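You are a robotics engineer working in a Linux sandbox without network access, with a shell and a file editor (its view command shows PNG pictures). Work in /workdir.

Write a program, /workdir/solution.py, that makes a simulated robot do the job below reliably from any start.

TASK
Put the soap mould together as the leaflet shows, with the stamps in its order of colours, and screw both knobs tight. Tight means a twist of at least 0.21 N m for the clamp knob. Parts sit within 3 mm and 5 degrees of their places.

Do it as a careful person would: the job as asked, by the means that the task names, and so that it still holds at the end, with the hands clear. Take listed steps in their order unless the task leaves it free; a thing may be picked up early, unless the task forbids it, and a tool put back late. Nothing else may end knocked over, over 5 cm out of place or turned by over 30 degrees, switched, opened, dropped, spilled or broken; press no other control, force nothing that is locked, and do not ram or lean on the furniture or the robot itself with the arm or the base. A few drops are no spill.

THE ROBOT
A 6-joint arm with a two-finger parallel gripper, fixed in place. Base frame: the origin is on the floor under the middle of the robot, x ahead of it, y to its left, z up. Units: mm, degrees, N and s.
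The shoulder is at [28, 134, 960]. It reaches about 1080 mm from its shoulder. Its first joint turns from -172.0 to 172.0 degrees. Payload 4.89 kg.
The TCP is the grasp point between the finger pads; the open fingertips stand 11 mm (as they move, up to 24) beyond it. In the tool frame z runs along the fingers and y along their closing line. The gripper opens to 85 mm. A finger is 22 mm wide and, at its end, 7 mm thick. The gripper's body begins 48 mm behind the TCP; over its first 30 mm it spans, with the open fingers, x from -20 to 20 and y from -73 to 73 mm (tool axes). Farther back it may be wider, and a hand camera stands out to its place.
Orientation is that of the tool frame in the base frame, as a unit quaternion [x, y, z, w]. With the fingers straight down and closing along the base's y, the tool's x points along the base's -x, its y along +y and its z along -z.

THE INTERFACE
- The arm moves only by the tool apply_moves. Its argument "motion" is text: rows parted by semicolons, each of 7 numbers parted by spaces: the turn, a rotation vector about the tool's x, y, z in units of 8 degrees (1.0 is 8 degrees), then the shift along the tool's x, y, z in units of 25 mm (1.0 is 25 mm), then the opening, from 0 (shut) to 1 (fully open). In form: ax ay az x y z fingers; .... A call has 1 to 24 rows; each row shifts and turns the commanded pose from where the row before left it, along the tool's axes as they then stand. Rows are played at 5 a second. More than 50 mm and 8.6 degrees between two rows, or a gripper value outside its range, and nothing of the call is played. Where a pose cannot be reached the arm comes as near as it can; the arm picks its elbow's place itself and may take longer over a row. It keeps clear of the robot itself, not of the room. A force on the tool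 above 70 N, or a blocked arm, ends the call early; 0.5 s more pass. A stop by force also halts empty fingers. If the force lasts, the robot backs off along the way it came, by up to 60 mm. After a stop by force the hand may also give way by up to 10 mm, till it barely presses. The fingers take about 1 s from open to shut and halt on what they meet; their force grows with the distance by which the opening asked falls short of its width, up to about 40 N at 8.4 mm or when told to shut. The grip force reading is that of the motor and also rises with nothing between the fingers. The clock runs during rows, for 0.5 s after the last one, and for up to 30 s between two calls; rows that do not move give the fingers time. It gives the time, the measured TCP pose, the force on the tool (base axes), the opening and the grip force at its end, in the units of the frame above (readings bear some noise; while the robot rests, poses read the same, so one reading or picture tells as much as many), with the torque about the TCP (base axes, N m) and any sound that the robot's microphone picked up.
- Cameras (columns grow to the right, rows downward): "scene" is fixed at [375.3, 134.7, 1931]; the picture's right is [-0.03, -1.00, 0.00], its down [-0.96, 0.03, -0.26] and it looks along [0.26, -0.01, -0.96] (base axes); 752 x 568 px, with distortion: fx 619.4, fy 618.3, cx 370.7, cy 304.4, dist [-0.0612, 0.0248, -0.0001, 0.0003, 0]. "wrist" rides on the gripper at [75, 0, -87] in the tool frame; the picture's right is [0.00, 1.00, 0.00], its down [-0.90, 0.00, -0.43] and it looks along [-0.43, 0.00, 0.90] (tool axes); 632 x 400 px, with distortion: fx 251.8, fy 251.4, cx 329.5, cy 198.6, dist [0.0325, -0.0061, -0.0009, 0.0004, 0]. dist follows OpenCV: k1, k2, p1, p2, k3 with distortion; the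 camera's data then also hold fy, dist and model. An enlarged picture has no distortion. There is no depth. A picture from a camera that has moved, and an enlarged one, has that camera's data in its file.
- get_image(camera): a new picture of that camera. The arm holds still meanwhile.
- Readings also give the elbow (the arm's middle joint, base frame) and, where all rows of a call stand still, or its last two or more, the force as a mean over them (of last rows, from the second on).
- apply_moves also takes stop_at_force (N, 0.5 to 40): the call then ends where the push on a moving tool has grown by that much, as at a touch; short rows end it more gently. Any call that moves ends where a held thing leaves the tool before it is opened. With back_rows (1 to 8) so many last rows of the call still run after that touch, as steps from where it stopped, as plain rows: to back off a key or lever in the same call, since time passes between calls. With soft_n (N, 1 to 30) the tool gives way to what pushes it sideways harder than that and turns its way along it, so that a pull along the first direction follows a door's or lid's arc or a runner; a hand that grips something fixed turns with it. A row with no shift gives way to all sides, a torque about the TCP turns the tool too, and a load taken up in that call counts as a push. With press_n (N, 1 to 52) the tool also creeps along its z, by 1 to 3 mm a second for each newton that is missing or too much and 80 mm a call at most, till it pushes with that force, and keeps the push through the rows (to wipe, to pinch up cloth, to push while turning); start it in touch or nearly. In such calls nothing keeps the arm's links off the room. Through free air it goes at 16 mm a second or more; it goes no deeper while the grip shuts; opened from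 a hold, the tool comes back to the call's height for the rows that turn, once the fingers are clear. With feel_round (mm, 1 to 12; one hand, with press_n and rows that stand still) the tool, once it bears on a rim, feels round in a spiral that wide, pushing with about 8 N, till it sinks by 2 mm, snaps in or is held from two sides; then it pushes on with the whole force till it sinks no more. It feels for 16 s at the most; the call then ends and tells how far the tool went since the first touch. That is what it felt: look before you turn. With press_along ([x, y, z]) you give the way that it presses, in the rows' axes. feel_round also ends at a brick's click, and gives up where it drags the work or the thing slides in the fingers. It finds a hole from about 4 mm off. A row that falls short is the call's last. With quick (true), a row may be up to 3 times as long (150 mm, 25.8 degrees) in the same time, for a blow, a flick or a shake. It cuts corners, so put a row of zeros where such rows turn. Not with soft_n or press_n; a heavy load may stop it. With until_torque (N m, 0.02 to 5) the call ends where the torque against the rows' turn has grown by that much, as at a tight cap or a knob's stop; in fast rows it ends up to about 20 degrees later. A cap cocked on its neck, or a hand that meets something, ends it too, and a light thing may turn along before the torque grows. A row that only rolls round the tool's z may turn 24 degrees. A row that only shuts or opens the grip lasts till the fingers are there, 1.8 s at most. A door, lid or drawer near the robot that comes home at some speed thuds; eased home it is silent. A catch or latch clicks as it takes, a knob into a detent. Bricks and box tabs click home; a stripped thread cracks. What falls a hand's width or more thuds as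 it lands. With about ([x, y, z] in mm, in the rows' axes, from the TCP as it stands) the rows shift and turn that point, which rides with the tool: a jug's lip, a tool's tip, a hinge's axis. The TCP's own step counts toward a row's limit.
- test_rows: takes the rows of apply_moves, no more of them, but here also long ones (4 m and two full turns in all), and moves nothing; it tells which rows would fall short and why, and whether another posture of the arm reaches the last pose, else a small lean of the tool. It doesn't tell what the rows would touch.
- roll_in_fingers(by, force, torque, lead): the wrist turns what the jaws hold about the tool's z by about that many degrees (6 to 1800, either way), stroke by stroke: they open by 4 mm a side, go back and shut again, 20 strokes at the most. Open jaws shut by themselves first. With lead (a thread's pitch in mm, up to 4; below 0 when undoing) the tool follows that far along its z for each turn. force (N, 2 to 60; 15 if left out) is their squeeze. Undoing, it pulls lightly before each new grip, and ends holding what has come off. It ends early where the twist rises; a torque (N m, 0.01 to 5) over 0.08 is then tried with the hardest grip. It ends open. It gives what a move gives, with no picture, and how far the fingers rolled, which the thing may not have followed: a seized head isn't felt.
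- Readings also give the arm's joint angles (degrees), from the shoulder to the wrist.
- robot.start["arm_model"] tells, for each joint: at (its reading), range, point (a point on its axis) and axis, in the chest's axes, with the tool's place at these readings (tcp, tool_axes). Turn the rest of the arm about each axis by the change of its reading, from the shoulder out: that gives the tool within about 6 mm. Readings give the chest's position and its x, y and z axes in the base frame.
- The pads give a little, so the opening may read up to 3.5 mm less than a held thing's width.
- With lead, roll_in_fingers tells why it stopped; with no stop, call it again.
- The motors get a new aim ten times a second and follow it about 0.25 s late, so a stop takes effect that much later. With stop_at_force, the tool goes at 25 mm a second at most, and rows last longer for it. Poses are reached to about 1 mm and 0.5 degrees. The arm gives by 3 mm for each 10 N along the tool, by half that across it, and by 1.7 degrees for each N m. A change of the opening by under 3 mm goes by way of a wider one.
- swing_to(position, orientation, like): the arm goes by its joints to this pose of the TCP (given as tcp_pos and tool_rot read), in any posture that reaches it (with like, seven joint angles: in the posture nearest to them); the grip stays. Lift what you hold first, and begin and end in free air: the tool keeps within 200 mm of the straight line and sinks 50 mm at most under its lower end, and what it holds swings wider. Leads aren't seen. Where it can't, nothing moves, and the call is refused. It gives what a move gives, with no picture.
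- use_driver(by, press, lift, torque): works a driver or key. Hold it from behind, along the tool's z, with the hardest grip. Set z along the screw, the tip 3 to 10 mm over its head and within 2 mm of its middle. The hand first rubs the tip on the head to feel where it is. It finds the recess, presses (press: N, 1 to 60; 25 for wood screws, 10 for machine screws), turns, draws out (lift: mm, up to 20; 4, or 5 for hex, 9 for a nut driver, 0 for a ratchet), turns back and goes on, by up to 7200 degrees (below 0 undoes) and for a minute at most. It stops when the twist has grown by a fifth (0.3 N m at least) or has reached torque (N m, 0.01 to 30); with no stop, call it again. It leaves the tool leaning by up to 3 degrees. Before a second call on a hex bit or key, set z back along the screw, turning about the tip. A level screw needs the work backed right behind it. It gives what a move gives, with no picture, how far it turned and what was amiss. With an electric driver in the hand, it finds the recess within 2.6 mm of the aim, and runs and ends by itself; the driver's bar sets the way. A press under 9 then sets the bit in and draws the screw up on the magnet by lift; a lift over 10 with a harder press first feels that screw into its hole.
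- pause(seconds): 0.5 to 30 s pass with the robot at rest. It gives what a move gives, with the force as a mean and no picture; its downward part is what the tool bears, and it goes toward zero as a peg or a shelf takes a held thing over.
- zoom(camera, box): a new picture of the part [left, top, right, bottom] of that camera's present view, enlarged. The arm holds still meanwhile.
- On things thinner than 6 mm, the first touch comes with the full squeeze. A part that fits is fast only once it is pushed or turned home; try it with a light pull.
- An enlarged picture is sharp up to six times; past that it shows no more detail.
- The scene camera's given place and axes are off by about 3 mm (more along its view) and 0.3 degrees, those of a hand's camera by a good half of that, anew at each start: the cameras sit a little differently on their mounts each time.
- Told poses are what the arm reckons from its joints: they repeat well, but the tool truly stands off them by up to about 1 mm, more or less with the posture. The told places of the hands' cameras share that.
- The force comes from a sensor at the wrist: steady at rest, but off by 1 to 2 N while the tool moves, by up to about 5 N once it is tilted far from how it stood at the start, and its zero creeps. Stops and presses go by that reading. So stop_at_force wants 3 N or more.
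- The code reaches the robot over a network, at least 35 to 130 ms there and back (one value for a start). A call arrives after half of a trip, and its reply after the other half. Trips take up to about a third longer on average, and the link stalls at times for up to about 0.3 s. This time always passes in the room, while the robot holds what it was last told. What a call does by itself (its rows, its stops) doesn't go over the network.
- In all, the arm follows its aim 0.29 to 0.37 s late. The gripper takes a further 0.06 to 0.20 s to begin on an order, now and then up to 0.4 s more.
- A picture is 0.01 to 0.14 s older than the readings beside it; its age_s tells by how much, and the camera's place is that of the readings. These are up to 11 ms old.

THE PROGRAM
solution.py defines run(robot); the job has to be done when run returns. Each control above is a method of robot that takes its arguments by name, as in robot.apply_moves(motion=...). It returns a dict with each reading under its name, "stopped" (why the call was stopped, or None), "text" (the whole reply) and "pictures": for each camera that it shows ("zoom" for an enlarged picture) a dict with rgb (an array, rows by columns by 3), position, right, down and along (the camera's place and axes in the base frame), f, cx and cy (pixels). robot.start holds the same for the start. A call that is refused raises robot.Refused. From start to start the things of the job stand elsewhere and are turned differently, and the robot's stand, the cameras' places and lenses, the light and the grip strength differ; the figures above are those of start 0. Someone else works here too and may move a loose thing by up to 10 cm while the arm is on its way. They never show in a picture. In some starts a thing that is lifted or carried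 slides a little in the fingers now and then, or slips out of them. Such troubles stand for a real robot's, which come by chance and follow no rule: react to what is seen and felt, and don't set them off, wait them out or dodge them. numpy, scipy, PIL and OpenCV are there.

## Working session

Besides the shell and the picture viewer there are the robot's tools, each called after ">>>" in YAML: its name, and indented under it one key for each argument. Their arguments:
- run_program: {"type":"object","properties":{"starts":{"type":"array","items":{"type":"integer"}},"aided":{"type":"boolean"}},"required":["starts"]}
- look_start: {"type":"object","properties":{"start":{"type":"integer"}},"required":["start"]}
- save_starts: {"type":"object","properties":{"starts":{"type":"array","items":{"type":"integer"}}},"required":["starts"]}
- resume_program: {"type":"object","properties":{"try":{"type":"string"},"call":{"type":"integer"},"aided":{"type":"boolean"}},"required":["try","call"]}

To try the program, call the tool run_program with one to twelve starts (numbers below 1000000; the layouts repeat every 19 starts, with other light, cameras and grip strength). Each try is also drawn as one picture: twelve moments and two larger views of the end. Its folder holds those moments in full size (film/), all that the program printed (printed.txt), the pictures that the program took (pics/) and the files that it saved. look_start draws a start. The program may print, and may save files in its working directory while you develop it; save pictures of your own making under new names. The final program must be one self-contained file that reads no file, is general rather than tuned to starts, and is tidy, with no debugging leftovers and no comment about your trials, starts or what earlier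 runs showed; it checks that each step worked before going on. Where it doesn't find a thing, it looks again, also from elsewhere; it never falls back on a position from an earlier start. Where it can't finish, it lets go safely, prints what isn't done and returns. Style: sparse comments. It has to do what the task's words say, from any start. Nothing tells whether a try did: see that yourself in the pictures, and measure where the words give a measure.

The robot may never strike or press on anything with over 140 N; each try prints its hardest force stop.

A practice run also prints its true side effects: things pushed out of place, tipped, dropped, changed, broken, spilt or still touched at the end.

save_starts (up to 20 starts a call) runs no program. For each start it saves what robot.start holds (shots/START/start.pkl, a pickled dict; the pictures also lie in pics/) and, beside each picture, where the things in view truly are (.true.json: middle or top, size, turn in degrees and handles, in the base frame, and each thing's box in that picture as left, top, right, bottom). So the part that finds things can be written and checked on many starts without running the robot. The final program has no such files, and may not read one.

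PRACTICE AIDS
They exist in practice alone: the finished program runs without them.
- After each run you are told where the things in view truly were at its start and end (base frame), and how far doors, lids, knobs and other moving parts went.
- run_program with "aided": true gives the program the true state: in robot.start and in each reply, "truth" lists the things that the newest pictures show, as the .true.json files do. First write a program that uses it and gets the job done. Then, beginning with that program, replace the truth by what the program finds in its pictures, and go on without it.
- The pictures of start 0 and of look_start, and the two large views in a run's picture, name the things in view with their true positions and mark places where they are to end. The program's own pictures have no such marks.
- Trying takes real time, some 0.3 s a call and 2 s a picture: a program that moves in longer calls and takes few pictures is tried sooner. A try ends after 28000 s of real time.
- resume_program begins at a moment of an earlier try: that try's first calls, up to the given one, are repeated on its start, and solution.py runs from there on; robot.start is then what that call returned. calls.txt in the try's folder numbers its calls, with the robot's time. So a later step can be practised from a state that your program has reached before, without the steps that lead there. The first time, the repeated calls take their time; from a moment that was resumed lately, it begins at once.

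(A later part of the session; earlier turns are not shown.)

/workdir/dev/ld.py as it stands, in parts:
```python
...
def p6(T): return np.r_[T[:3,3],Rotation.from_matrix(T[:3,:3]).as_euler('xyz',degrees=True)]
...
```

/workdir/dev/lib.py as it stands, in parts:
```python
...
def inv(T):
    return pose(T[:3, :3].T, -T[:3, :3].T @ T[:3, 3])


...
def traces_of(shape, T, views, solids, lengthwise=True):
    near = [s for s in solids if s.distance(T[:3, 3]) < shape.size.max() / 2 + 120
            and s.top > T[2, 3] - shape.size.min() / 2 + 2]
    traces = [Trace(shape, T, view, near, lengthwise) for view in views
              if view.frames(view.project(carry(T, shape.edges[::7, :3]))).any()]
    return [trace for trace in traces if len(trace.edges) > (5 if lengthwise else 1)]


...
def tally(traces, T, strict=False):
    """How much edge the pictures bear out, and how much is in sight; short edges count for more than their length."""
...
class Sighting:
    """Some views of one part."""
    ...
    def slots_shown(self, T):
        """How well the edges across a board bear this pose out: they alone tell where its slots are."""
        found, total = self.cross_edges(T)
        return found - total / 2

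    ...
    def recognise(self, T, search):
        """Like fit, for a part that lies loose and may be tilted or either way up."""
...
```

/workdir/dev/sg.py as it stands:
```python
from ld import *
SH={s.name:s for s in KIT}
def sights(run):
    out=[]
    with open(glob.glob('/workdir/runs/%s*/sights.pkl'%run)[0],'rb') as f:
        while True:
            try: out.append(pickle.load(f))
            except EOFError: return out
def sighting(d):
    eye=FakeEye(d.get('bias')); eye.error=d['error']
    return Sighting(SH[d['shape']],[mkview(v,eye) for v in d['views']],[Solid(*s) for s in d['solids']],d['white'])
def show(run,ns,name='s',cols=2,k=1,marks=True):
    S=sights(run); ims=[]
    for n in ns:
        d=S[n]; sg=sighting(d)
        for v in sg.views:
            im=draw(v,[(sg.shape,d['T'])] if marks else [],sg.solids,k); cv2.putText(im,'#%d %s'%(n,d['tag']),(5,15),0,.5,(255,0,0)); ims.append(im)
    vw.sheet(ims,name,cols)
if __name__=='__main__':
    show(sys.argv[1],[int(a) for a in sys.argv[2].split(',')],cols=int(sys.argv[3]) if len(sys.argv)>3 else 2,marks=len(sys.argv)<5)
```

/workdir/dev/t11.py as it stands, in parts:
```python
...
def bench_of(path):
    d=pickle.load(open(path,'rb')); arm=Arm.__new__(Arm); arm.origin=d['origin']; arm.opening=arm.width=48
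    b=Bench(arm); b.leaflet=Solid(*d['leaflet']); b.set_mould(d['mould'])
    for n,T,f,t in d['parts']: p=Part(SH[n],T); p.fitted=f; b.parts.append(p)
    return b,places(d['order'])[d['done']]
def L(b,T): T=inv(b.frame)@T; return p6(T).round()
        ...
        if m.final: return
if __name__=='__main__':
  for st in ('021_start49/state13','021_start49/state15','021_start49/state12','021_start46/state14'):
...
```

>>> run_program:
  starts: [230,232,234,235,237,238,240,241,242,246]

```text
start 230: the program ran to its end; ended at 858 s after 584 calls; force stops 0; side effects: none; picture: runs/040_start230/film.png
truly, at the start (base frame, mm): mould side middle [567.0, 275.0, 771.0], turned -90.0 degrees; mould end middle [731.0, 488.0, 769.0], turned -5.0 degrees; clamp bar middle [715.0, -75.0, 759.0], turned -90.0 degrees; mould side middle [465.0, 355.0, 762.0], turned 89.0 degrees; mould end middle [655.0, 534.0, 769.0], turned 0.0 degrees; clamp bar middle [715.0, -141.0, 759.0], turned -90.0 degrees; long divider middle [655.0, 577.0, 769.0], turned 0.0 degrees; short divider middle [655.0, 616.0, 769.0], turned 0.0 degrees; short divider middle [655.0, 655.0, 769.0], turned 0.0 degrees; short divider middle [655.0, 694.0, 769.0], turned 0.0 degrees; flower stamp middle [536.0, -238.0, 746.0], turned 69.0 degrees; star stamp middle [754.0, 67.0, 755.0], turned -132.0 degrees; ring stamp middle [526.0, 211.0, 755.0], turned -99.0 degrees; pearl stamp middle [504.0, -130.0, 755.0], turned -95.0 degrees; ring stamp middle [597.0, 24.0, 755.0], turned 115.0 degrees; pearl stamp middle [791.0, -5.0, 755.0], turned 64.0 degrees
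truly, at the end (base frame, mm): mould side middle [794.0, 276.0, 784.0], turned 90.0 degrees; mould end middle [725.0, 387.0, 781.0], turned -126.0 degrees; clamp bar middle [715.0, -75.0, 759.0], turned -90.0 degrees; mould side middle [638.0, 275.0, 784.0], turned -90.0 degrees; mould end middle [655.0, 534.0, 769.0], turned 0.0 degrees; clamp bar middle [715.0, -141.0, 759.0], turned -90.0 degrees; long divider middle [655.0, 577.0, 769.0], turned 0.0 degrees; short divider middle [655.0, 616.0, 769.0], turned 0.0 degrees; short divider middle [655.0, 655.0, 769.0], turned 0.0 degrees; short divider middle [655.0, 694.0, 769.0], turned 0.0 degrees; flower stamp middle [678.0, 245.0, 773.0], turned 128.0 degrees; star stamp middle [753.0, 305.0, 773.0], turned -117.0 degrees; ring stamp middle [752.0, 245.0, 773.0], turned -91.0 degrees; pearl stamp middle [679.0, 305.0, 773.0], turned -54.0 degrees; ring stamp middle [679.0, 365.0, 773.0], turned 145.0 degrees; pearl stamp middle [752.0, 185.0, 773.0], turned 79.0 degrees
{'mould end': [0.7854217275024881], 'stamp': [None, None, 0.7212904138915815], 'clamp bar': [None, 0.8578286388655468]}
Trying again: dropped on purpose.
Trying again: dropped on purpose.
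Trying again: a mould end is not where it was.
Trying again: the fingers did not close on the mould end.
Trying again: a mould end is not where it was.
Trying again: a mould end is not where it was.
Trying again: a mould end is not where it was.
Trying again: the fingers did not close on the mould end.
Trying again: the fingers did not close on the mould end.
Trying again: the fingers did not close on the mould end.
Trying again: a mould end is not where it was.
Trying again: a mould end is not where it was.
Trying again: a mould end is not where it was.
Trying again: a mould end is not where it was.
Trying again: a mould end is not where it was.
Stopped: the mould end could not be fitted.
Not done: mould end, mould end, long divider, short divider, short divider, short divider, clamp bar, clamp bar, knob, knob.

start 232: the program ran to its end; ended at 2215 s after 1389 calls; force stops 0; side effects: none; picture: runs/040_start232/film.png
truly, at the start (base frame, mm): mould side middle [567.0, 275.0, 771.0], turned -90.0 degrees; mould end middle [655.0, 490.0, 769.0], turned 0.0 degrees; clamp bar middle [715.0, -75.0, 759.0], turned -90.0 degrees; mould side middle [515.0, 275.0, 771.0], turned -90.0 degrees; mould end middle [655.0, 534.0, 769.0], turned 0.0 degrees; clamp bar middle [709.0, -208.0, 755.0], turned 127.0 degrees; long divider middle [655.0, 577.0, 769.0], turned 0.0 degrees; short divider middle [655.0, 616.0, 769.0], turned 0.0 degrees; short divider middle [655.0, 655.0, 769.0], turned 0.0 degrees; short divider middle [655.0, 694.0, 769.0], turned 0.0 degrees; flower stamp middle [779.0, 66.0, 755.0], turned 35.0 degrees; star stamp middle [544.0, 22.0, 755.0], turned -176.0 degrees; ring stamp middle [471.0, 224.0, 754.0], turned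 102.0 degrees; pearl stamp middle [848.0, -13.0, 751.0], turned -89.0 degrees; ring stamp middle [472.0, -81.0, 754.0], turned -164.0 degrees; pearl stamp middle [453.0, 89.0, 746.0], turned -175.0 degrees
truly, at the end (base frame, mm): mould side middle [793.0, 275.0, 784.0], turned 90.0 degrees; mould end middle [716.0, 398.0, 787.0], turned -180.0 degrees; clamp bar middle [715.0, 414.0, 809.0], turned -90.0 degrees; mould side middle [638.0, 275.0, 784.0], turned -90.0 degrees; mould end middle [716.0, 152.0, 787.0], turned 0.0 degrees; clamp bar middle [716.0, 136.0, 809.0], turned 90.0 degrees; long divider middle [715.0, 275.0, 787.0], turned 90.0 degrees; short divider middle [715.0, 215.0, 787.0], turned 0.0 degrees; short divider middle [715.0, 275.0, 787.0], turned 0.0 degrees; short divider middle [715.0, 335.0, 787.0], turned -180.0 degrees; flower stamp middle [752.0, 365.0, 773.0], turned 6.0 degrees; star stamp middle [678.0, 185.0, 773.0], turned -161.0 degrees; ring stamp middle [753.0, 245.0, 773.0], turned 104.0 degrees; pearl stamp middle [753.0, 185.0, 773.0], turned -74.0 degrees; ring stamp middle [678.0, 365.0, 773.0], turned -136.0 degrees; pearl stamp middle [678.0, 305.0, 773.0], turned -159.0 degrees
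{'knob': [0.9292218085795386], 'mould side': [0.6213128305952726], 'long divider': [0.6730719787123093]}
Trying again: row 1 steps farther than a row can; nothing moved.
Trying again: dropped on purpose.
Trying again: the short divider has slid in the fingers.
Trying again: dropped on purpose.
Trying again: no knob is to be seen.
Trying again: no knob is to be seen.
Trying again: a knob is not where it was.
Trying again: no knob is to be seen.
Trying again: no knob is to be seen.
Trying again: no knob is to be seen.
Trying again: a knob is not where it was.
Trying again: no knob is to be seen.
Trying again: a knob is not where it was.
Trying again: a knob is not where it was.
Trying again: a knob is not where it was.
Trying again: there is no room to grip a knob.
Trying again: there is no room to grip a knob.
Trying again: there is no room to grip a knob.
Stopped: the knob could not be fitted.
Not done: knob.

start 234: the program ran to its end; ended at 1353 s after 947 calls; force stops 0; side effects: none; picture: runs/040_start234/film.png
truly, at the start (base frame, mm): mould side middle [467.0, 325.0, 771.0], turned -90.0 degrees; mould end middle [555.0, 540.0, 769.0], turned 0.0 degrees; clamp bar middle [734.0, -16.0, 755.0], turned -94.0 degrees; mould side middle [415.0, 325.0, 771.0], turned -90.0 degrees; mould end middle [555.0, 584.0, 769.0], turned 0.0 degrees; clamp bar middle [602.0, -102.0, 759.0], turned 88.0 degrees; long divider middle [555.0, 627.0, 769.0], turned 0.0 degrees; short divider middle [555.0, 666.0, 769.0], turned 0.0 degrees; short divider middle [555.0, 705.0, 769.0], turned 0.0 degrees; short divider middle [555.0, 744.0, 769.0], turned 0.0 degrees; flower stamp middle [457.0, -216.0, 746.0], turned 165.0 degrees; star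 stamp middle [365.0, 368.0, 752.0], turned -7.0 degrees; ring stamp middle [386.0, -58.0, 755.0], turned -179.0 degrees; pearl stamp middle [563.0, -4.0, 755.0], turned 133.0 degrees; ring stamp middle [549.0, 73.0, 755.0], turned -49.0 degrees; pearl stamp middle [363.0, 76.0, 751.0], turned -171.0 degrees
truly, at the end (base frame, mm): mould side middle [693.0, 326.0, 784.0], turned 90.0 degrees; mould end middle [615.0, 449.0, 787.0], turned -180.0 degrees; clamp bar middle [616.0, 465.0, 817.0], turned -90.0 degrees; mould side middle [538.0, 326.0, 784.0], turned -90.0 degrees; mould end middle [616.0, 203.0, 787.0], turned 0.0 degrees; clamp bar middle [616.0, 187.0, 809.0], turned 90.0 degrees; long divider middle [616.0, 326.0, 787.0], turned -90.0 degrees; short divider middle [615.0, 326.0, 787.0], turned 0.0 degrees; short divider middle [615.0, 386.0, 787.0], turned 0.0 degrees; short divider middle [616.0, 266.0, 787.0], turned 0.0 degrees; flower stamp middle [578.0, 295.0, 773.0], turned -139.0 degrees; star stamp middle [652.0, 356.0, 773.0], turned 0.0 degrees; ring stamp middle [577.0, 406.0, 777.0], turned -121.0 degrees; pearl stamp middle [653.0, 236.0, 773.0], turned 164.0 degrees; ring stamp middle [652.0, 296.0, 773.0], turned -33.0 degrees; pearl stamp middle [578.0, 355.0, 773.0], turned -156.0 degrees
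{'mould end': [0.5908344512688058], 'long divider': [0.7292311611523618], 'clamp bar': [0.6760481146785282]}
Trying again: a yellow stamp is not where it was.
Trying again: a yellow stamp is not where it was.
Trying again: dropped on purpose.
Trying again: dropped on purpose.
Trying again: dropped on purpose.
The mould is together and both knobs are tight.

start 235: the program ran to its end; ended at 1110 s after 734 calls; force stops 0; side effects: none; picture: runs/040_start235/film.png
truly, at the start (base frame, mm): mould side middle [617.0, 275.0, 771.0], turned -90.0 degrees; mould end middle [705.0, 490.0, 769.0], turned 0.0 degrees; clamp bar middle [765.0, -75.0, 759.0], turned -90.0 degrees; mould side middle [565.0, 275.0, 771.0], turned -90.0 degrees; mould end middle [705.0, 534.0, 769.0], turned 0.0 degrees; clamp bar middle [682.0, -234.0, 755.0], turned -176.0 degrees; long divider middle [705.0, 577.0, 769.0], turned 0.0 degrees; short divider middle [705.0, 616.0, 769.0], turned 0.0 degrees; short divider middle [705.0, 655.0, 769.0], turned 0.0 degrees; short divider middle [705.0, 694.0, 769.0], turned 0.0 degrees; flower stamp middle [522.0, 40.0, 754.0], turned 14.0 degrees; star stamp middle [526.0, -153.0, 755.0], turned 165.0 degrees; ring stamp middle [645.0, 58.0, 755.0], turned -64.0 degrees; pearl stamp middle [732.0, -14.0, 755.0], turned 48.0 degrees; ring stamp middle [602.0, -173.0, 755.0], turned 149.0 degrees; pearl stamp middle [774.0, 53.0, 755.0], turned -40.0 degrees
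truly, at the end (base frame, mm): mould side middle [843.0, 275.0, 784.0], turned 90.0 degrees; mould end middle [766.0, 398.0, 787.0], turned -180.0 degrees; clamp bar middle [765.0, -75.0, 759.0], turned -90.0 degrees; mould side middle [687.0, 275.0, 784.0], turned -90.0 degrees; mould end middle [752.0, 326.0, 809.0], turned 4.0 degrees; clamp bar middle [682.0, -234.0, 755.0], turned -176.0 degrees; long divider middle [705.0, 577.0, 769.0], turned 0.0 degrees; short divider middle [705.0, 616.0, 769.0], turned 0.0 degrees; short divider middle [705.0, 655.0, 769.0], turned 0.0 degrees; short divider middle [705.0, 694.0, 769.0], turned 0.0 degrees; flower stamp middle [802.0, 365.0, 773.0], turned 25.0 degrees; star stamp middle [728.0, 185.0, 773.0], turned -165.0 degrees; ring stamp middle [802.0, 245.0, 773.0], turned -34.0 degrees; pearl stamp middle [728.0, 305.0, 773.0], turned 78.0 degrees; ring stamp middle [728.0, 365.0, 773.0], turned -166.0 degrees; pearl stamp middle [802.0, 185.0, 773.0], turned 16.0 degrees
{'knob': [None, 0.5455454985642776], 'stamp': [None, None, None, None, None, None, None, 0.6983990808095604], 'mould end': [None, 0.6140264868208811]}
Trying again: the move ended early: stopped in row 10: the held thing left the tool; the commanded pose is now the measured one.
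Trying again: dropped on purpose.
Trying again: dropped on purpose.
Trying again: a mould end is not where it was.
Trying again: a mould end is not where it was.
Trying again: a mould end is not where it was.
Trying again: a mould end is not where it was.
Trying again: there is no room to grip a mould end.
Trying again: a mould end is not where it was.
Trying again: there is no room to grip a mould end.
Trying again: there is no room to grip a mould end.
Trying again: there is no room to grip a mould end.
Trying again: there is no room to grip a mould end.
Trying again: there is no room to grip a mould end.
Trying again: there is no room to grip a mould end.
Trying again: there is no room to grip a mould end.
Stopped: the mould end could not be fitted.
Not done: mould end, long divider, short divider, short divider, short divider, clamp bar, clamp bar, knob, knob.

start 237: the program ran to its end; ended at 1573 s after 1056 calls; force stops 0; side effects: none; picture: runs/040_start237/film.png
truly, at the start (base frame, mm): mould side middle [430.0, 364.0, 771.0], turned 88.0 degrees; mould end middle [605.0, 540.0, 769.0], turned 0.0 degrees; clamp bar middle [665.0, -25.0, 759.0], turned -90.0 degrees; mould side middle [493.0, 258.0, 771.0], turned 91.0 degrees; mould end middle [605.0, 584.0, 769.0], turned 0.0 degrees; clamp bar middle [713.0, -97.0, 755.0], turned 82.0 degrees; long divider middle [605.0, 627.0, 769.0], turned 0.0 degrees; short divider middle [605.0, 666.0, 769.0], turned 0.0 degrees; short divider middle [605.0, 705.0, 769.0], turned 0.0 degrees; short divider middle [605.0, 744.0, 769.0], turned 0.0 degrees; flower stamp middle [621.0, -222.0, 746.0], turned -90.0 degrees; star stamp middle [420.0, -47.0, 754.0], turned 100.0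 degrees; ring stamp middle [416.0, -124.0, 752.0], turned 50.0 degrees; pearl stamp middle [793.0, 52.0, 752.0], turned -26.0 degrees; ring stamp middle [394.0, 151.0, 746.0], turned -116.0 degrees; pearl stamp middle [482.0, -197.0, 746.0], turned 18.0 degrees
truly, at the end (base frame, mm): mould side middle [588.0, 326.0, 784.0], turned -90.0 degrees; mould end middle [666.0, 448.0, 787.0], turned -180.0 degrees; clamp bar middle [666.0, 465.0, 809.0], turned -90.0 degrees; mould side middle [744.0, 325.0, 784.0], turned 90.0 degrees; mould end middle [666.0, 202.0, 787.0], turned 0.0 degrees; clamp bar middle [665.0, 187.0, 809.0], turned 90.0 degrees; long divider middle [666.0, 325.0, 787.0], turned 90.0 degrees; short divider middle [666.0, 325.0, 787.0], turned 0.0 degrees; short divider middle [666.0, 385.0, 787.0], turned 0.0 degrees; short divider middle [666.0, 265.0, 787.0], turned 0.0 degrees; flower stamp middle [628.0, 295.0, 773.0], turned -45.0 degrees; star stamp middle [628.0, 235.0, 773.0], turned 161.0 degrees; ring stamp middle [628.0, 415.0, 773.0], turned 89.0 degrees; pearl stamp middle [702.0, 235.0, 773.0], turned -9.0 degrees; ring stamp middle [702.0, 295.0, 773.0], turned -116.0 degrees; pearl stamp middle [628.0, 355.0, 773.0], turned 78.0 degrees
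{'short divider': [None, 0.5483812329545309], 'mould end': [0.6034046976969533], 'knob': [0.9275826033687177]}
Trying again: dropped on purpose.
Trying again: dropped on purpose.
Trying again: a clamp bar is not where it was.
Trying again: a clamp bar is not where it was.
Trying again: dropped on purpose.
Trying again: there is no room to grip a knob.
Trying again: there is no room to grip a knob.
Trying again: there is no room to grip a knob.
Trying again: there is no room to grip a knob.
Trying again: the fingers met something on their way in.
The mould is together and both knobs are tight.

start 238: the program ran to its end; ended at 1179 s after 853 calls; force stops 0; side effects: none; picture: runs/040_start238/film.png
truly, at the start (base frame, mm): mould side middle [467.0, 125.0, 771.0], turned -90.0 degrees; mould end middle [555.0, 340.0, 769.0], turned 0.0 degrees; clamp bar middle [615.0, -225.0, 759.0], turned -90.0 degrees; mould side middle [415.0, 125.0, 771.0], turned -90.0 degrees; mould end middle [555.0, 384.0, 769.0], turned 0.0 degrees; clamp bar middle [615.0, -291.0, 759.0], turned -90.0 degrees; long divider middle [555.0, 427.0, 769.0], turned 0.0 degrees; short divider middle [555.0, 466.0, 769.0], turned 0.0 degrees; short divider middle [555.0, 505.0, 769.0], turned 0.0 degrees; short divider middle [555.0, 544.0, 769.0], turned 0.0 degrees; flower stamp middle [362.0, -140.0, 751.0], turned -2.0 degrees; star stamp middle [364.0, 99.0, 752.0], turned 98.0 degrees; ring stamp middle [363.0, -211.0, 751.0], turned -37.0 degrees; pearl stamp middle [685.0, -130.0, 755.0], turned 75.0 degrees; ring stamp middle [749.0, -227.0, 751.0], turned 45.0 degrees; pearl stamp middle [483.0, -203.0, 755.0], turned -27.0 degrees
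truly, at the end (base frame, mm): mould side middle [693.0, 125.0, 784.0], turned 90.0 degrees; mould end middle [615.0, 249.0, 787.0], turned -180.0 degrees; clamp bar middle [616.0, 264.0, 809.0], turned -90.0 degrees; mould side middle [537.0, 125.0, 784.0], turned -90.0 degrees; mould end middle [615.0, 2.0, 787.0], turned 0.0 degrees; clamp bar middle [615.0, -14.0, 809.0], turned -90.0 degrees; long divider middle [615.0, 125.0, 787.0], turned -90.0 degrees; short divider middle [615.0, 126.0, 787.0], turned 0.0 degrees; short divider middle [615.0, 186.0, 787.0], turned 0.0 degrees; short divider middle [615.0, 65.0, 787.0], turned 0.0 degrees; flower stamp middle [652.0, 215.0, 773.0], turned 28.0 degrees; star stamp middle [652.0, 155.0, 773.0], turned 98.0 degrees; ring stamp middle [652.0, 95.0, 773.0], turned -18.0 degrees; pearl stamp middle [652.0, 35.0, 773.0], turned 103.0 degrees; ring stamp middle [578.0, 215.0, 773.0], turned 116.0 degrees; pearl stamp middle [578.0, 155.0, 773.0], turned 19.0 degrees
{'clamp bar': [0.7719075778158222], 'short divider': [None, None, 0.7371101253288286], 'stamp': [None, None, None, 0.873094238742598]}
Trying again: a blue stamp is not where it was.
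Trying again: dropped on purpose.
Trying again: a blue stamp is not where it was.
Trying again: dropped on purpose.
Trying again: a short divider is not where it was.
Trying again: dropped on purpose.
The mould is together and both knobs are tight.

start 240: the program ran to its end; ended at 2158 s after 1397 calls; force stops 0; side effects: none; picture: runs/040_start240/film.png
truly, at the start (base frame, mm): mould side middle [517.0, 175.0, 771.0], turned -90.0 degrees; mould end middle [605.0, 390.0, 769.0], turned 0.0 degrees; clamp bar middle [665.0, -175.0, 759.0], turned -90.0 degrees; mould side middle [465.0, 175.0, 771.0], turned -90.0 degrees; mould end middle [605.0, 434.0, 769.0], turned 0.0 degrees; clamp bar middle [669.0, -253.0, 759.0], turned -94.0 degrees; long divider middle [605.0, 477.0, 769.0], turned 0.0 degrees; short divider middle [605.0, 516.0, 769.0], turned 0.0 degrees; short divider middle [605.0, 555.0, 769.0], turned 0.0 degrees; short divider middle [605.0, 594.0, 769.0], turned 0.0 degrees; flower stamp middle [665.0, -113.0, 755.0], turned 77.0 degrees; star stamp middle [439.0, -329.0, 746.0], turned -148.0 degrees; ring stamp middle [584.0, -328.0, 746.0], turned -40.0 degrees; pearl stamp middle [790.0, -77.0, 753.0], turned -119.0 degrees; ring stamp middle [422.0, 162.0, 754.0], turned -169.0 degrees; pearl stamp middle [653.0, -36.0, 755.0], turned 167.0 degrees
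truly, at the end (base frame, mm): mould side middle [743.0, 175.0, 784.0], turned 90.0 degrees; mould end middle [665.0, 298.0, 787.0], turned 180.0 degrees; clamp bar middle [665.0, 313.0, 809.0], turned -90.0 degrees; mould side middle [588.0, 175.0, 784.0], turned -90.0 degrees; mould end middle [665.0, 52.0, 787.0], turned 0.0 degrees; clamp bar middle [666.0, 36.0, 809.0], turned -90.0 degrees; long divider middle [665.0, 176.0, 787.0], turned -90.0 degrees; short divider middle [665.0, 175.0, 787.0], turned 0.0 degrees; short divider middle [665.0, 235.0, 787.0], turned 0.0 degrees; short divider middle [665.0, 115.0, 787.0], turned 0.0 degrees; flower stamp middle [629.0, 145.0, 773.0], turned 109.0 degrees; star stamp middle [628.0, 85.0, 773.0], turned -88.0 degrees; ring stamp middle [628.0, 265.0, 773.0], turned 20.0 degrees; pearl stamp middle [628.0, 206.0, 773.0], turned -120.0 degrees; ring stamp middle [703.0, 145.0, 773.0], turned -171.0 degrees; pearl stamp middle [702.0, 85.0, 773.0], turned -148.0 degrees
{'mould side': [0.5275083647511091], 'knob': [0.6269199733263069], 'long divider': [0.5366159607381725]}
Trying again: dropped on purpose.
Trying again: dropped on purpose.
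Trying again: dropped on purpose.
Trying again: a knob is not where it was.
Trying again: a knob is not where it was.
Trying again: no knob is to be seen.
Trying again: no knob is to be seen.
Trying again: no knob is to be seen.
Trying again: no knob is to be seen.
Trying again: no knob is to be seen.
Trying again: no knob is to be seen.
Trying again: no knob is to be seen.
Trying again: no knob is to be seen.
Trying again: no knob is to be seen.
Trying again: no knob is to be seen.
Trying again: no knob is to be seen.
Trying again: no knob is to be seen.
Stopped: the knob could not be fitted.
Not done: knob.

start 241: the program ran to its end; ended at 1480 s after 1048 calls; force stops 0; side effects: none; picture: runs/040_start241/film.png
truly, at the start (base frame, mm): mould side middle [517.0, 175.0, 771.0], turned -90.0 degrees; mould end middle [497.0, 567.0, 769.0], turned -97.0 degrees; clamp bar middle [665.0, -175.0, 759.0], turned -90.0 degrees; mould side middle [465.0, 175.0, 771.0], turned -90.0 degrees; mould end middle [605.0, 434.0, 769.0], turned 0.0 degrees; clamp bar middle [666.0, -319.0, 755.0], turned -129.0 degrees; long divider middle [605.0, 477.0, 769.0], turned 0.0 degrees; short divider middle [605.0, 516.0, 769.0], turned 0.0 degrees; short divider middle [605.0, 555.0, 769.0], turned 0.0 degrees; short divider middle [605.0, 594.0, 769.0], turned 0.0 degrees; flower stamp middle [446.0, -256.0, 755.0], turned 50.0 degrees; star stamp middle [474.0, -78.0, 755.0], turned 141.0 degrees; ring stamp middle [617.0, -118.0, 755.0], turned -15.0 degrees; pearl stamp middle [568.0, -25.0, 755.0], turned 83.0 degrees; ring stamp middle [720.0, -122.0, 755.0], turned -24.0 degrees; pearl stamp middle [418.0, -47.0, 753.0], turned 179.0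 degrees
truly, at the end (base frame, mm): mould side middle [743.0, 175.0, 784.0], turned -90.0 degrees; mould end middle [665.0, 51.0, 787.0], turned 0.0 degrees; clamp bar middle [665.0, 313.0, 809.0], turned -90.0 degrees; mould side middle [588.0, 175.0, 784.0], turned -90.0 degrees; mould end middle [666.0, 297.0, 787.0], turned 180.0 degrees; clamp bar middle [665.0, 35.0, 809.0], turned -90.0 degrees; long divider middle [665.0, 175.0, 787.0], turned 90.0 degrees; short divider middle [666.0, 174.0, 787.0], turned 0.0 degrees; short divider middle [666.0, 235.0, 787.0], turned 0.0 degrees; short divider middle [665.0, 115.0, 787.0], turned 0.0 degrees; flower stamp middle [628.0, 144.0, 773.0], turned 95.0 degrees; star stamp middle [702.0, 204.0, 773.0], turned 170.0 degrees; ring stamp middle [628.0, 264.0, 773.0], turned 44.0 degrees; pearl stamp middle [629.0, 204.0, 773.0], turned 99.0 degrees; ring stamp middle [702.0, 144.0, 773.0], turned 39.0 degrees; pearl stamp middle [702.0, 84.0, 773.0], turned -167.0 degrees
{'mould side': [0.8722979355315812], 'clamp bar': [None, 0.788676594838446], 'knob': [None, 0.6523995857106355]}
Trying again: a green stamp is not where it was.
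Trying again: a green stamp is not where it was.
Trying again: dropped on purpose.
Trying again: the move ended early: stopped in row 8: the held thing left the tool; the commanded pose is now the measured one.
Trying again: the long divider has slid in the fingers.
Trying again: the short divider has left the fingers.
Trying again: the short divider has slid in the fingers.
Trying again: dropped on purpose.
Trying again: dropped on purpose.
The mould is together and both knobs are tight.

start 242: the program ran to its end; ended at 1315 s after 925 calls; force stops 0; side effects: none; picture: runs/040_start242/film.png
truly, at the start (base frame, mm): mould side middle [559.0, 85.0, 762.0], turned -88.0 degrees; mould end middle [664.0, 290.0, 769.0], turned 95.0 degrees; clamp bar middle [940.0, -86.0, 755.0], turned -93.0 degrees; mould side middle [615.0, 225.0, 771.0], turned -90.0 degrees; mould end middle [714.0, 772.0, 760.0], turned -87.0 degrees; clamp bar middle [815.0, -191.0, 759.0], turned -90.0 degrees; long divider middle [755.0, 527.0, 769.0], turned 0.0 degrees; short divider middle [755.0, 566.0, 769.0], turned 0.0 degrees; short divider middle [755.0, 605.0, 769.0], turned 0.0 degrees; short divider middle [755.0, 644.0, 769.0], turned 0.0 degrees; flower stamp middle [925.0, 22.0, 755.0], turned -4.0 degrees; star stamp middle [761.0, -325.0, 746.0], turned 12.0 degrees; ring stamp middle [659.0, -276.0, 746.0], turned 147.0 degrees; pearl stamp middle [828.0, 5.0, 755.0], turned 82.0 degrees; ring stamp middle [665.0, 154.0, 755.0], turned 168.0 degrees; pearl stamp middle [629.0, 28.0, 755.0], turned 41.0 degrees
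truly, at the end (base frame, mm): mould side middle [738.0, 225.0, 784.0], turned -90.0 degrees; mould end middle [816.0, 348.0, 787.0], turned 180.0 degrees; clamp bar middle [815.0, 364.0, 809.0], turned -90.0 degrees; mould side middle [893.0, 225.0, 784.0], turned 90.0 degrees; mould end middle [816.0, 102.0, 787.0], turned 0.0 degrees; clamp bar middle [815.0, 86.0, 809.0], turned -90.0 degrees; long divider middle [815.0, 226.0, 787.0], turned -90.0 degrees; short divider middle [816.0, 225.0, 787.0], turned 0.0 degrees; short divider middle [816.0, 285.0, 787.0], turned 0.0 degrees; short divider middle [816.0, 166.0, 787.0], turned 0.0 degrees; flower stamp middle [852.0, 315.0, 773.0], turned 42.0 degrees; star stamp middle [778.0, 135.0, 773.0], turned 42.0 degrees; ring stamp middle [779.0, 315.0, 773.0], turned -174.0 degrees; pearl stamp middle [853.0, 135.0, 773.0], turned 97.0 degrees; ring stamp middle [853.0, 195.0, 773.0], turned 167.0 degrees; pearl stamp middle [779.0, 255.0, 773.0], turned 85.0 degrees
{'short divider': [None, None, 0.7058379018658096], 'long divider': [0.6809901317063438], 'knob': [None, 0.580364987499667]}
Trying again: dropped on purpose.
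Trying again: dropped on purpose.
Trying again: dropped on purpose.
The mould is together and both knobs are tight.

start 246: the program ran to its end; ended at 1349 s after 944 calls; force stops 0; side effects: none; picture: runs/040_start246/film.png
truly, at the start (base frame, mm): mould side middle [617.0, 175.0, 771.0], turned -90.0 degrees; mould end middle [705.0, 390.0, 769.0], turned 0.0 degrees; clamp bar middle [902.0, -134.0, 755.0], turned 106.0 degrees; mould side middle [565.0, 175.0, 771.0], turned -90.0 degrees; mould end middle [705.0, 434.0, 769.0], turned 0.0 degrees; clamp bar middle [695.0, -313.0, 755.0], turned 25.0 degrees; long divider middle [705.0, 477.0, 769.0], turned 0.0 degrees; short divider middle [705.0, 516.0, 769.0], turned 0.0 degrees; short divider middle [705.0, 555.0, 769.0], turned 0.0 degrees; short divider middle [705.0, 594.0, 769.0], turned 0.0 degrees; flower stamp middle [764.0, -52.0, 755.0], turned -8.0 degrees; star stamp middle [548.0, -279.0, 754.0], turned -159.0 degrees; ring stamp middle [693.0, -174.0, 755.0], turned 71.0 degrees; pearl stamp middle [821.0, -261.0, 755.0], turned -77.0 degrees; ring stamp middle [829.0, -31.0, 755.0], turned -133.0 degrees; pearl stamp middle [689.0, -105.0, 755.0], turned 105.0 degrees
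truly, at the end (base frame, mm): mould side middle [843.0, 175.0, 784.0], turned 90.0 degrees; mould end middle [765.0, 298.0, 787.0], turned -180.0 degrees; clamp bar middle [765.0, 314.0, 809.0], turned 90.0 degrees; mould side middle [687.0, 175.0, 784.0], turned -90.0 degrees; mould end middle [766.0, 52.0, 787.0], turned 0.0 degrees; clamp bar middle [765.0, 36.0, 809.0], turned 90.0 degrees; long divider middle [765.0, 175.0, 787.0], turned 90.0 degrees; short divider middle [766.0, 175.0, 787.0], turned -180.0 degrees; short divider middle [765.0, 235.0, 787.0], turned 0.0 degrees; short divider middle [766.0, 115.0, 787.0], turned 0.0 degrees; flower stamp middle [802.0, 265.0, 773.0], turned 22.0 degrees; star stamp middle [728.0, 85.0, 773.0], turned -82.0 degrees; ring stamp middle [728.0, 265.0, 773.0], turned 118.0 degrees; pearl stamp middle [728.0, 205.0, 773.0], turned -47.0 degrees; ring stamp middle [802.0, 145.0, 773.0], turned -166.0 degrees; pearl stamp middle [802.0, 85.0, 773.0], turned 120.0 degrees
{'mould side': [None, 0.8497013387934975], 'knob': [None, 0.5463767656071358], 'short divider': [0.7288419782535596]}
Trying again: dropped on purpose.
Trying again: dropped on purpose.
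Trying again: dropped on purpose.
The mould is together and both knobs are tight.
```

```bash
cd /workdir
grep -v "stopped in row" runs/040_start234/log.txt | awk '/PLACE 16/,0' | cut -c1-170; grep DROP runs/040_start234/log.txt
```

```text
 690  954.3 PLACE 16 clamp bar
 700  972.3   shut mould side [ 0.6  0.1 -0.3  0.2  0.  -0.2] F [ 0.2 -0.6 -0.2] M [0.03, 0.02, 0.05]
 702  974.5   push True [ 0.7 -0.4  0.5] F [-2.9  0.8  4.5] w 12.1
 711  989.1   shut mould side [ 0.2  0.1  0.6  0.3 -0.  -0.2] F [-0.2  0.2 -0.1] M [0.05, -0.09, 0.02]
 713  991.3   push True [-0.4 -0.2 -0.6] F [ 1.1 -2.3  2.8] w 12.1
 721 1000.3   inspect#116 clamp bar [ 119.3 -341.6  -11.4   -0.1    3.2   -4.1] [-0.  -0.3  0.7] 0.97
 721 1000.3   plan final c0.1 play 14 tool [ 120.6 -341.6   11.9 -179.9   -3.2  175.9] -> [  0.  138.9  65.8 180.   -0.  180. ]
 724 1003.1   pick#117 [ 0.   0.  -0.2 -0.  -0.3 -0. ] 0.95
 735 1016.6   hold#118 [ 0.4  0.2  0.1  0.1 -0.   0.2] 0.94 w 36.0 
 736 1022.6 DROP clamp bar 0.6760481146785282 [ 46.8 -53.  105.8   0.2   1.1  -1.5]
 738 1026.3 TROUBLE dropped on purpose
 755 1033.8   stock#119 clamp bar [ 47.5 -33.9  34.1  88.3   0.1 174.5] 0.72
 755 1033.8   stock#120 clamp bar [ 46.5 -42.5  42.7   0.2  -0.1  -5.5] 0.94
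 755 1033.8   stock#121 clamp bar [ 30.7 -35.   58.8  80.2  -0.5 174.6] 0.74
 755 1033.8   stock#122 clamp bar [ 32.1 -19.9  58.6  90.    0.9 173.9] 0.67
 755 1033.8   stock#123 clamp bar [  46.5  -42.7   42.5 -179.8    0.1  174.5] 0.79
 755 1033.8   stock#124 clamp bar [ 22.6  22.6 113.2 179.4   2.3  -0.7] 0.04
 755 1033.8   stock#125 clamp bar [-89.1 -39.4  55.7 -81.3   0.1  90.1] 0.15
 755 1033.8   stock#126 clamp bar [ 22.9 -40.2  42.6   0.4  -0.1  -5.5] 0.73
 761 1054.9   inspect#127 clamp bar [ 46.6 -42.6  42.4 179.8   0.  174.6] [-0.   0.1  0.1] 0.80
 761 1054.9   plan stage c15.7 play 14 tool [ 53.2 -43.3  67.8 179.8 -37.  174.7] -> [ 142.1 -327.9   72.4 -180.    53.  -135. ]
 764 1066.9   pick#128 [ 0.2 -0.2 -0.1  0.   0.1  0. ] 0.80
 772 1079.1   shut clamp bar [ 0.   0.1 -0.  -0.2  0.1  0.1] F [-0.6 -1.2 -1. ] M [0.17, 0.0, -0.08]
 775 1080.8   hold#129 [ 0.  -0.1 -0.   0.   0.   0.2] 0.80 w 36.0 
 779 1088.3   hold#130 [-0.   0.   0.1 -0.  -0.1 -0. ] 0.86 w 36.0 
 791 1105.2   inspect#131 clamp bar [ 161.3 -311.    66.9  -97.6   89.9  -52.9] [-0.  -1.2  0.4] 0.79
 791 1105.2   plan stage c9.3 play 14 tool [ 177.6 -294.8   78.8 -179.8  -37.  -135.4] -> [ 160.  -298.1    5.7  180.    53.    90. ]
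 793 1111.8   pick#132 [ 0.5  1.4 -0.7 -0.1 -0.3 -0.3] 0.88
 801 1123.2   shut clamp bar [ 0.3  0.3 -0.   0.1  0.3  0.1] F [-0.8 -1.3 -0.5] M [0.11, -0.08, 0.0]
 803 1124.9   hold#133 [-0.  -0.3  0.3 -0.4 -0.1 -0.2] 0.91 w 36.0 
 806 1132.9   hold#134 [ 1.5 -0.1  0.4 -0.2  1.  -0. ] 0.85 w 36.0 
 817 1152.1   inspect#135 clamp bar [ 160.3 -309.8  -20.4   -0.1    2.4  -89.2] [-0.9  0.1 -2.2] 0.81
 817 1152.1   plan final c0.5 play 14 tool [ 160.3 -310.8    3.  -179.9   -2.4   90.8] -> [  0.  138.9  65.8 180.   -0.  180. ]
 820 1156.3   pick#136 [ 0.   0.3  0.3  0.  -0.4 -0. ] 0.73
 829 1167.3   hold#137 [ 0.1  0.9  2.5  0.1 -2.  -0.2] 0.85 w 36.0 SLID
 832 1172.5   hold#138 [ 0.1 -0.7  2.6 -0.1 -1.8  0. ] 0.88 w 36.0 SLID
 839 1187.9   push False [-0.7  0.2  1.8] F [-5.  -1.   7.4] w 36.0
 843 1191.3   hold#139 [-1.7 -0.   1.9  0.1  0.1  0.1] 0.83 w 36.0 SLID
 848 1201.3   push True [ 0.4  0.5 -0.3] F [-0.4 -0.8  5.1] w 36.0
 852 1204.5   advance#140 [-1.5  0.1  1.   0.  -0.3  0. ] 0.92
 852 1204.5 PLACE 17 clamp bar
 858 1210.5   inspect#141 clamp bar [ -13.1 -427.4   -8.3    0.1    0.   178.4] [ 0.1  0.  -0.1] 0.92
 858 1210.5   plan final c0.0 play 14 tool [ -13.1 -427.4   15.1 -179.9    0.   178.4] -> [   0.  -139.1   65.6  180.    -0.   180. ]
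 861 1213.0   pick#142 [ 0.1  0.1  0.3 -0.   0.2 -0. ] 0.95
 872 1226.1   hold#143 [ 0.3  0.3 -0.3  0.1  0.  -0.1] 0.94 w 36.0 
 875 1230.4   hold#144 [-0.  -0.  -0.2 -0.  -0.   0. ] 0.94 w 36.0 
 880 1240.3   push True [ 0.  -0.   0.3] F [ 1.  -0.5  7.4] w 36.0
 884 1243.3   advance#145 [ 0.4 -0.   2.1  0.1  1.2  0.2] 0.89
 890 1247.7   inspect#146 clamp bar [   0.2 -138.9   42.8   -0.2   -0.1    0.2] [-0.2  0.2 -1.8] 0.95
 890 1247.7 PLACE 18 knob
 894 1253.5   inspect#147 knob [-136.7 -199.9   -8.7    0.2    0.1    5. ] [0.3 0.2 0.1] 0.95
 894 1253.5   plan final c0.0 play 14 tool [-136.7 -199.9    8.9  179.8   -0.1 -175. ] -> [   0.   138.9   78.7  180.     0.  -135. ]
 896 1257.2   pick#148 [-0.1 -0.   0.1 -0.  -0.  -0.1] 0.90
 906 1270.6   hold#149 [ 0.4  0.2 -0.3  0.   0.7  0. ] 0.92 w 29.5 
 910 1281.0   hold#150 [ 0.2  0.  -0.2 -0.1  0.2 -0.1] 0.92 w 29.5 
 915 1290.1   push True [-0.2  0.2 -0.9] F [-1.5 -1.6  4.5] w 29.5
 919 1301.0   advance#151 [ 0.9 -0.2  1.6  0.4 -0.  -0.1] 0.91
 919 1301.0 PLACE 19 knob
 923 1307.2   inspect#152 knob [-184.9 -437.3   -8.4    2.4    0.2   10.5] [-0.  -0.2  0.9] 0.82
 923 1307.2   plan final c0.1 play 14 tool [-184.7 -438.     9.1  178.4   -1.9  145.5] -> [   0.  -139.1   78.5  180.    -0.   180. ]
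 925 1311.2   pick#153 [-0.3  0.5  0.1 -0.1 -0.  -0.1] 0.93
 935 1324.2   hold#154 [ 0.2  0.4 -0.1  0.6 -1.2 -0.2] 0.93 w 29.5 
 937 1329.8   hold#155 [-0.4 -0.2  7.3  0.1  1.1 -0.2] 0.92 w 29.5 SLID
 942 1339.0   push True [ 0.   0.6 -0.3] F [-1.3 -1.2  3.4] w 29.5
 946 1350.0   advance#156 [ 1.   0.9 -0.2  0.4  0.  -0.5] 0.89
 367  491.8 DROP mould end 0.5908344512688058 [-28.9 141.1 124.    0.1   0.  -93.6]
 474  636.6 DROP long divider 0.7292311611523618 [-21.8  81.  124.2  -0.2  -0.1  64.2]
 736 1022.6 DROP clamp bar 0.6760481146785282 [ 46.8 -53.  105.8   0.2   1.1  -1.5]
```

View /workdir/runs/040_start234/film.png

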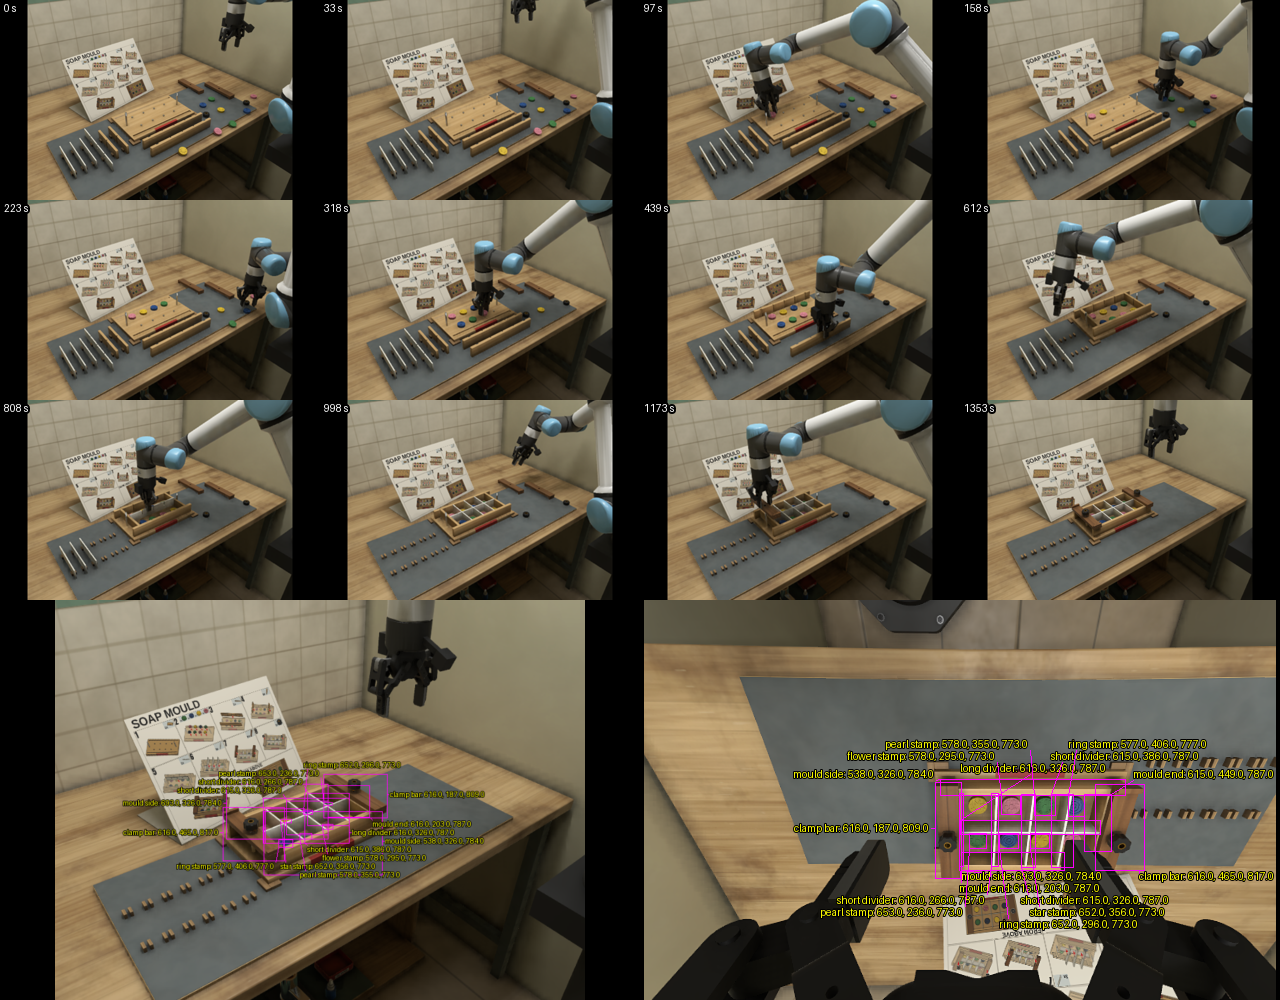

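```bash
cd /workdir && cat > dev/t37.py <<'EOF'
from t11 import *
from sg import sights, sighting
def replay(run,n,verbose=True):
    S=sights(run); d=S[n]; sg=sighting(d); b,pl=bench_of(sorted(glob.glob('runs/%s*/state*.pkl'%run))[0])
    f=Sighting.fit
    def f2(s,T,slack,*a,**k):
        r=f(s,T,slack,*a,**k)
        if verbose: print('  ',p6(inv(b.frame)@T).round(1),'->',p6(inv(b.frame)@r[0]).round(1),'%.2f'%r[1],'slots %.1f'%s.slots_shown(r[0]),'strict %.1f/%.1f'%tally(traces_of(s.shape,r[0],s.views,s.solids),r[0],True),slack)
        return r
    Sighting.fit=f2; r=sg.recognise(d['T0'],4); Sighting.fit=f
    print(run,n,d['shape'],L(b,d['T0']),'->',p6(inv(b.frame)@r[0]).round(1),'%.2f'%r[1]); return b,sg,r
if __name__=='__main__':
    for n in sys.argv[2].split(','): replay(sys.argv[1],int(n),len(sys.argv)<4)
EOF
./py dev/t37.py 040_start234 127; ./py dev/sg.py 040_start234 127,135,140 2
```

```text
   [  46.5  -42.7   42.5 -179.8    0.1  174.5] -> [ 46.6 -42.6  42.4 179.8   0.  174.6] 0.85 slots 10.3 strict 45.6/71.8 (4, 4, 3, 3, 3, 3)
   [  46.5  -42.7   42.5 -179.8    0.1  174.5] -> [ 46.6 -42.6  42.4 179.8   0.  174.6] 0.85 slots 10.6 strict 45.5/71.8 (4, 4, 3, 3, 3, 3)
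   [ 46.5 -42.7  49.7 180.   -0.  174.5] -> [ 47.4 -42.7  50.  179.6   0.  174.6] 0.79 slots 5.3 strict 43.6/75.0 (4, 4, 3, 3, 3, 3)
   [ 46.5 -42.7  49.7 180.   -0.  174.5] -> [ 49.  -42.9  50.2 179.5   0.  174.6] 0.77 slots 4.4 strict 45.0/74.1 (4, 4, 3, 3, 3, 3)
   [ 46.6 -42.6  42.4 179.8   0.  174.6] -> [ 46.6 -42.6  42.4 179.8   0.  174.6] 0.84 slots 9.9 strict 45.5/71.8 (2, 2, 2, 2, 2, 8)
   [ 46.6 -42.6  34.9  -0.2   0.  174.6] -> [ 46.9 -42.8  36.4   0.5  -0.9 174.7] 0.64 slots 4.3 strict 32.0/75.8 (2, 2, 2, 2, 2, 8)
   [ 46.6 -42.6  42.4 179.8   0.  174.6] -> [ 46.6 -42.6  42.4 179.8   0.  174.6] 0.84 slots 9.9 strict 45.5/71.8 (2, 2, 2, 2, 2, 8)
   [ 46.1 -42.5  34.9  -0.2   0.  174.6] -> [ 45.4 -42.6  35.8   0.3   0.3 174.6] 0.67 slots 5.9 strict 33.8/74.6 (2, 2, 2, 2, 2, 8)
   [ 46.6 -42.6  49.7 180.   -0.  174.6] -> [ 47.4 -42.6  49.8 179.8   0.1 174.6] 0.79 slots 4.9 strict 43.2/75.0 (1, 1, 0.5, 0.5, 0.5, 2)
040_start234 127 clamp bar [  47.  -43.   42. -180.    0.  174.] -> [ 46.6 -42.6  42.4 179.8   0.  174.6] 0.81
```

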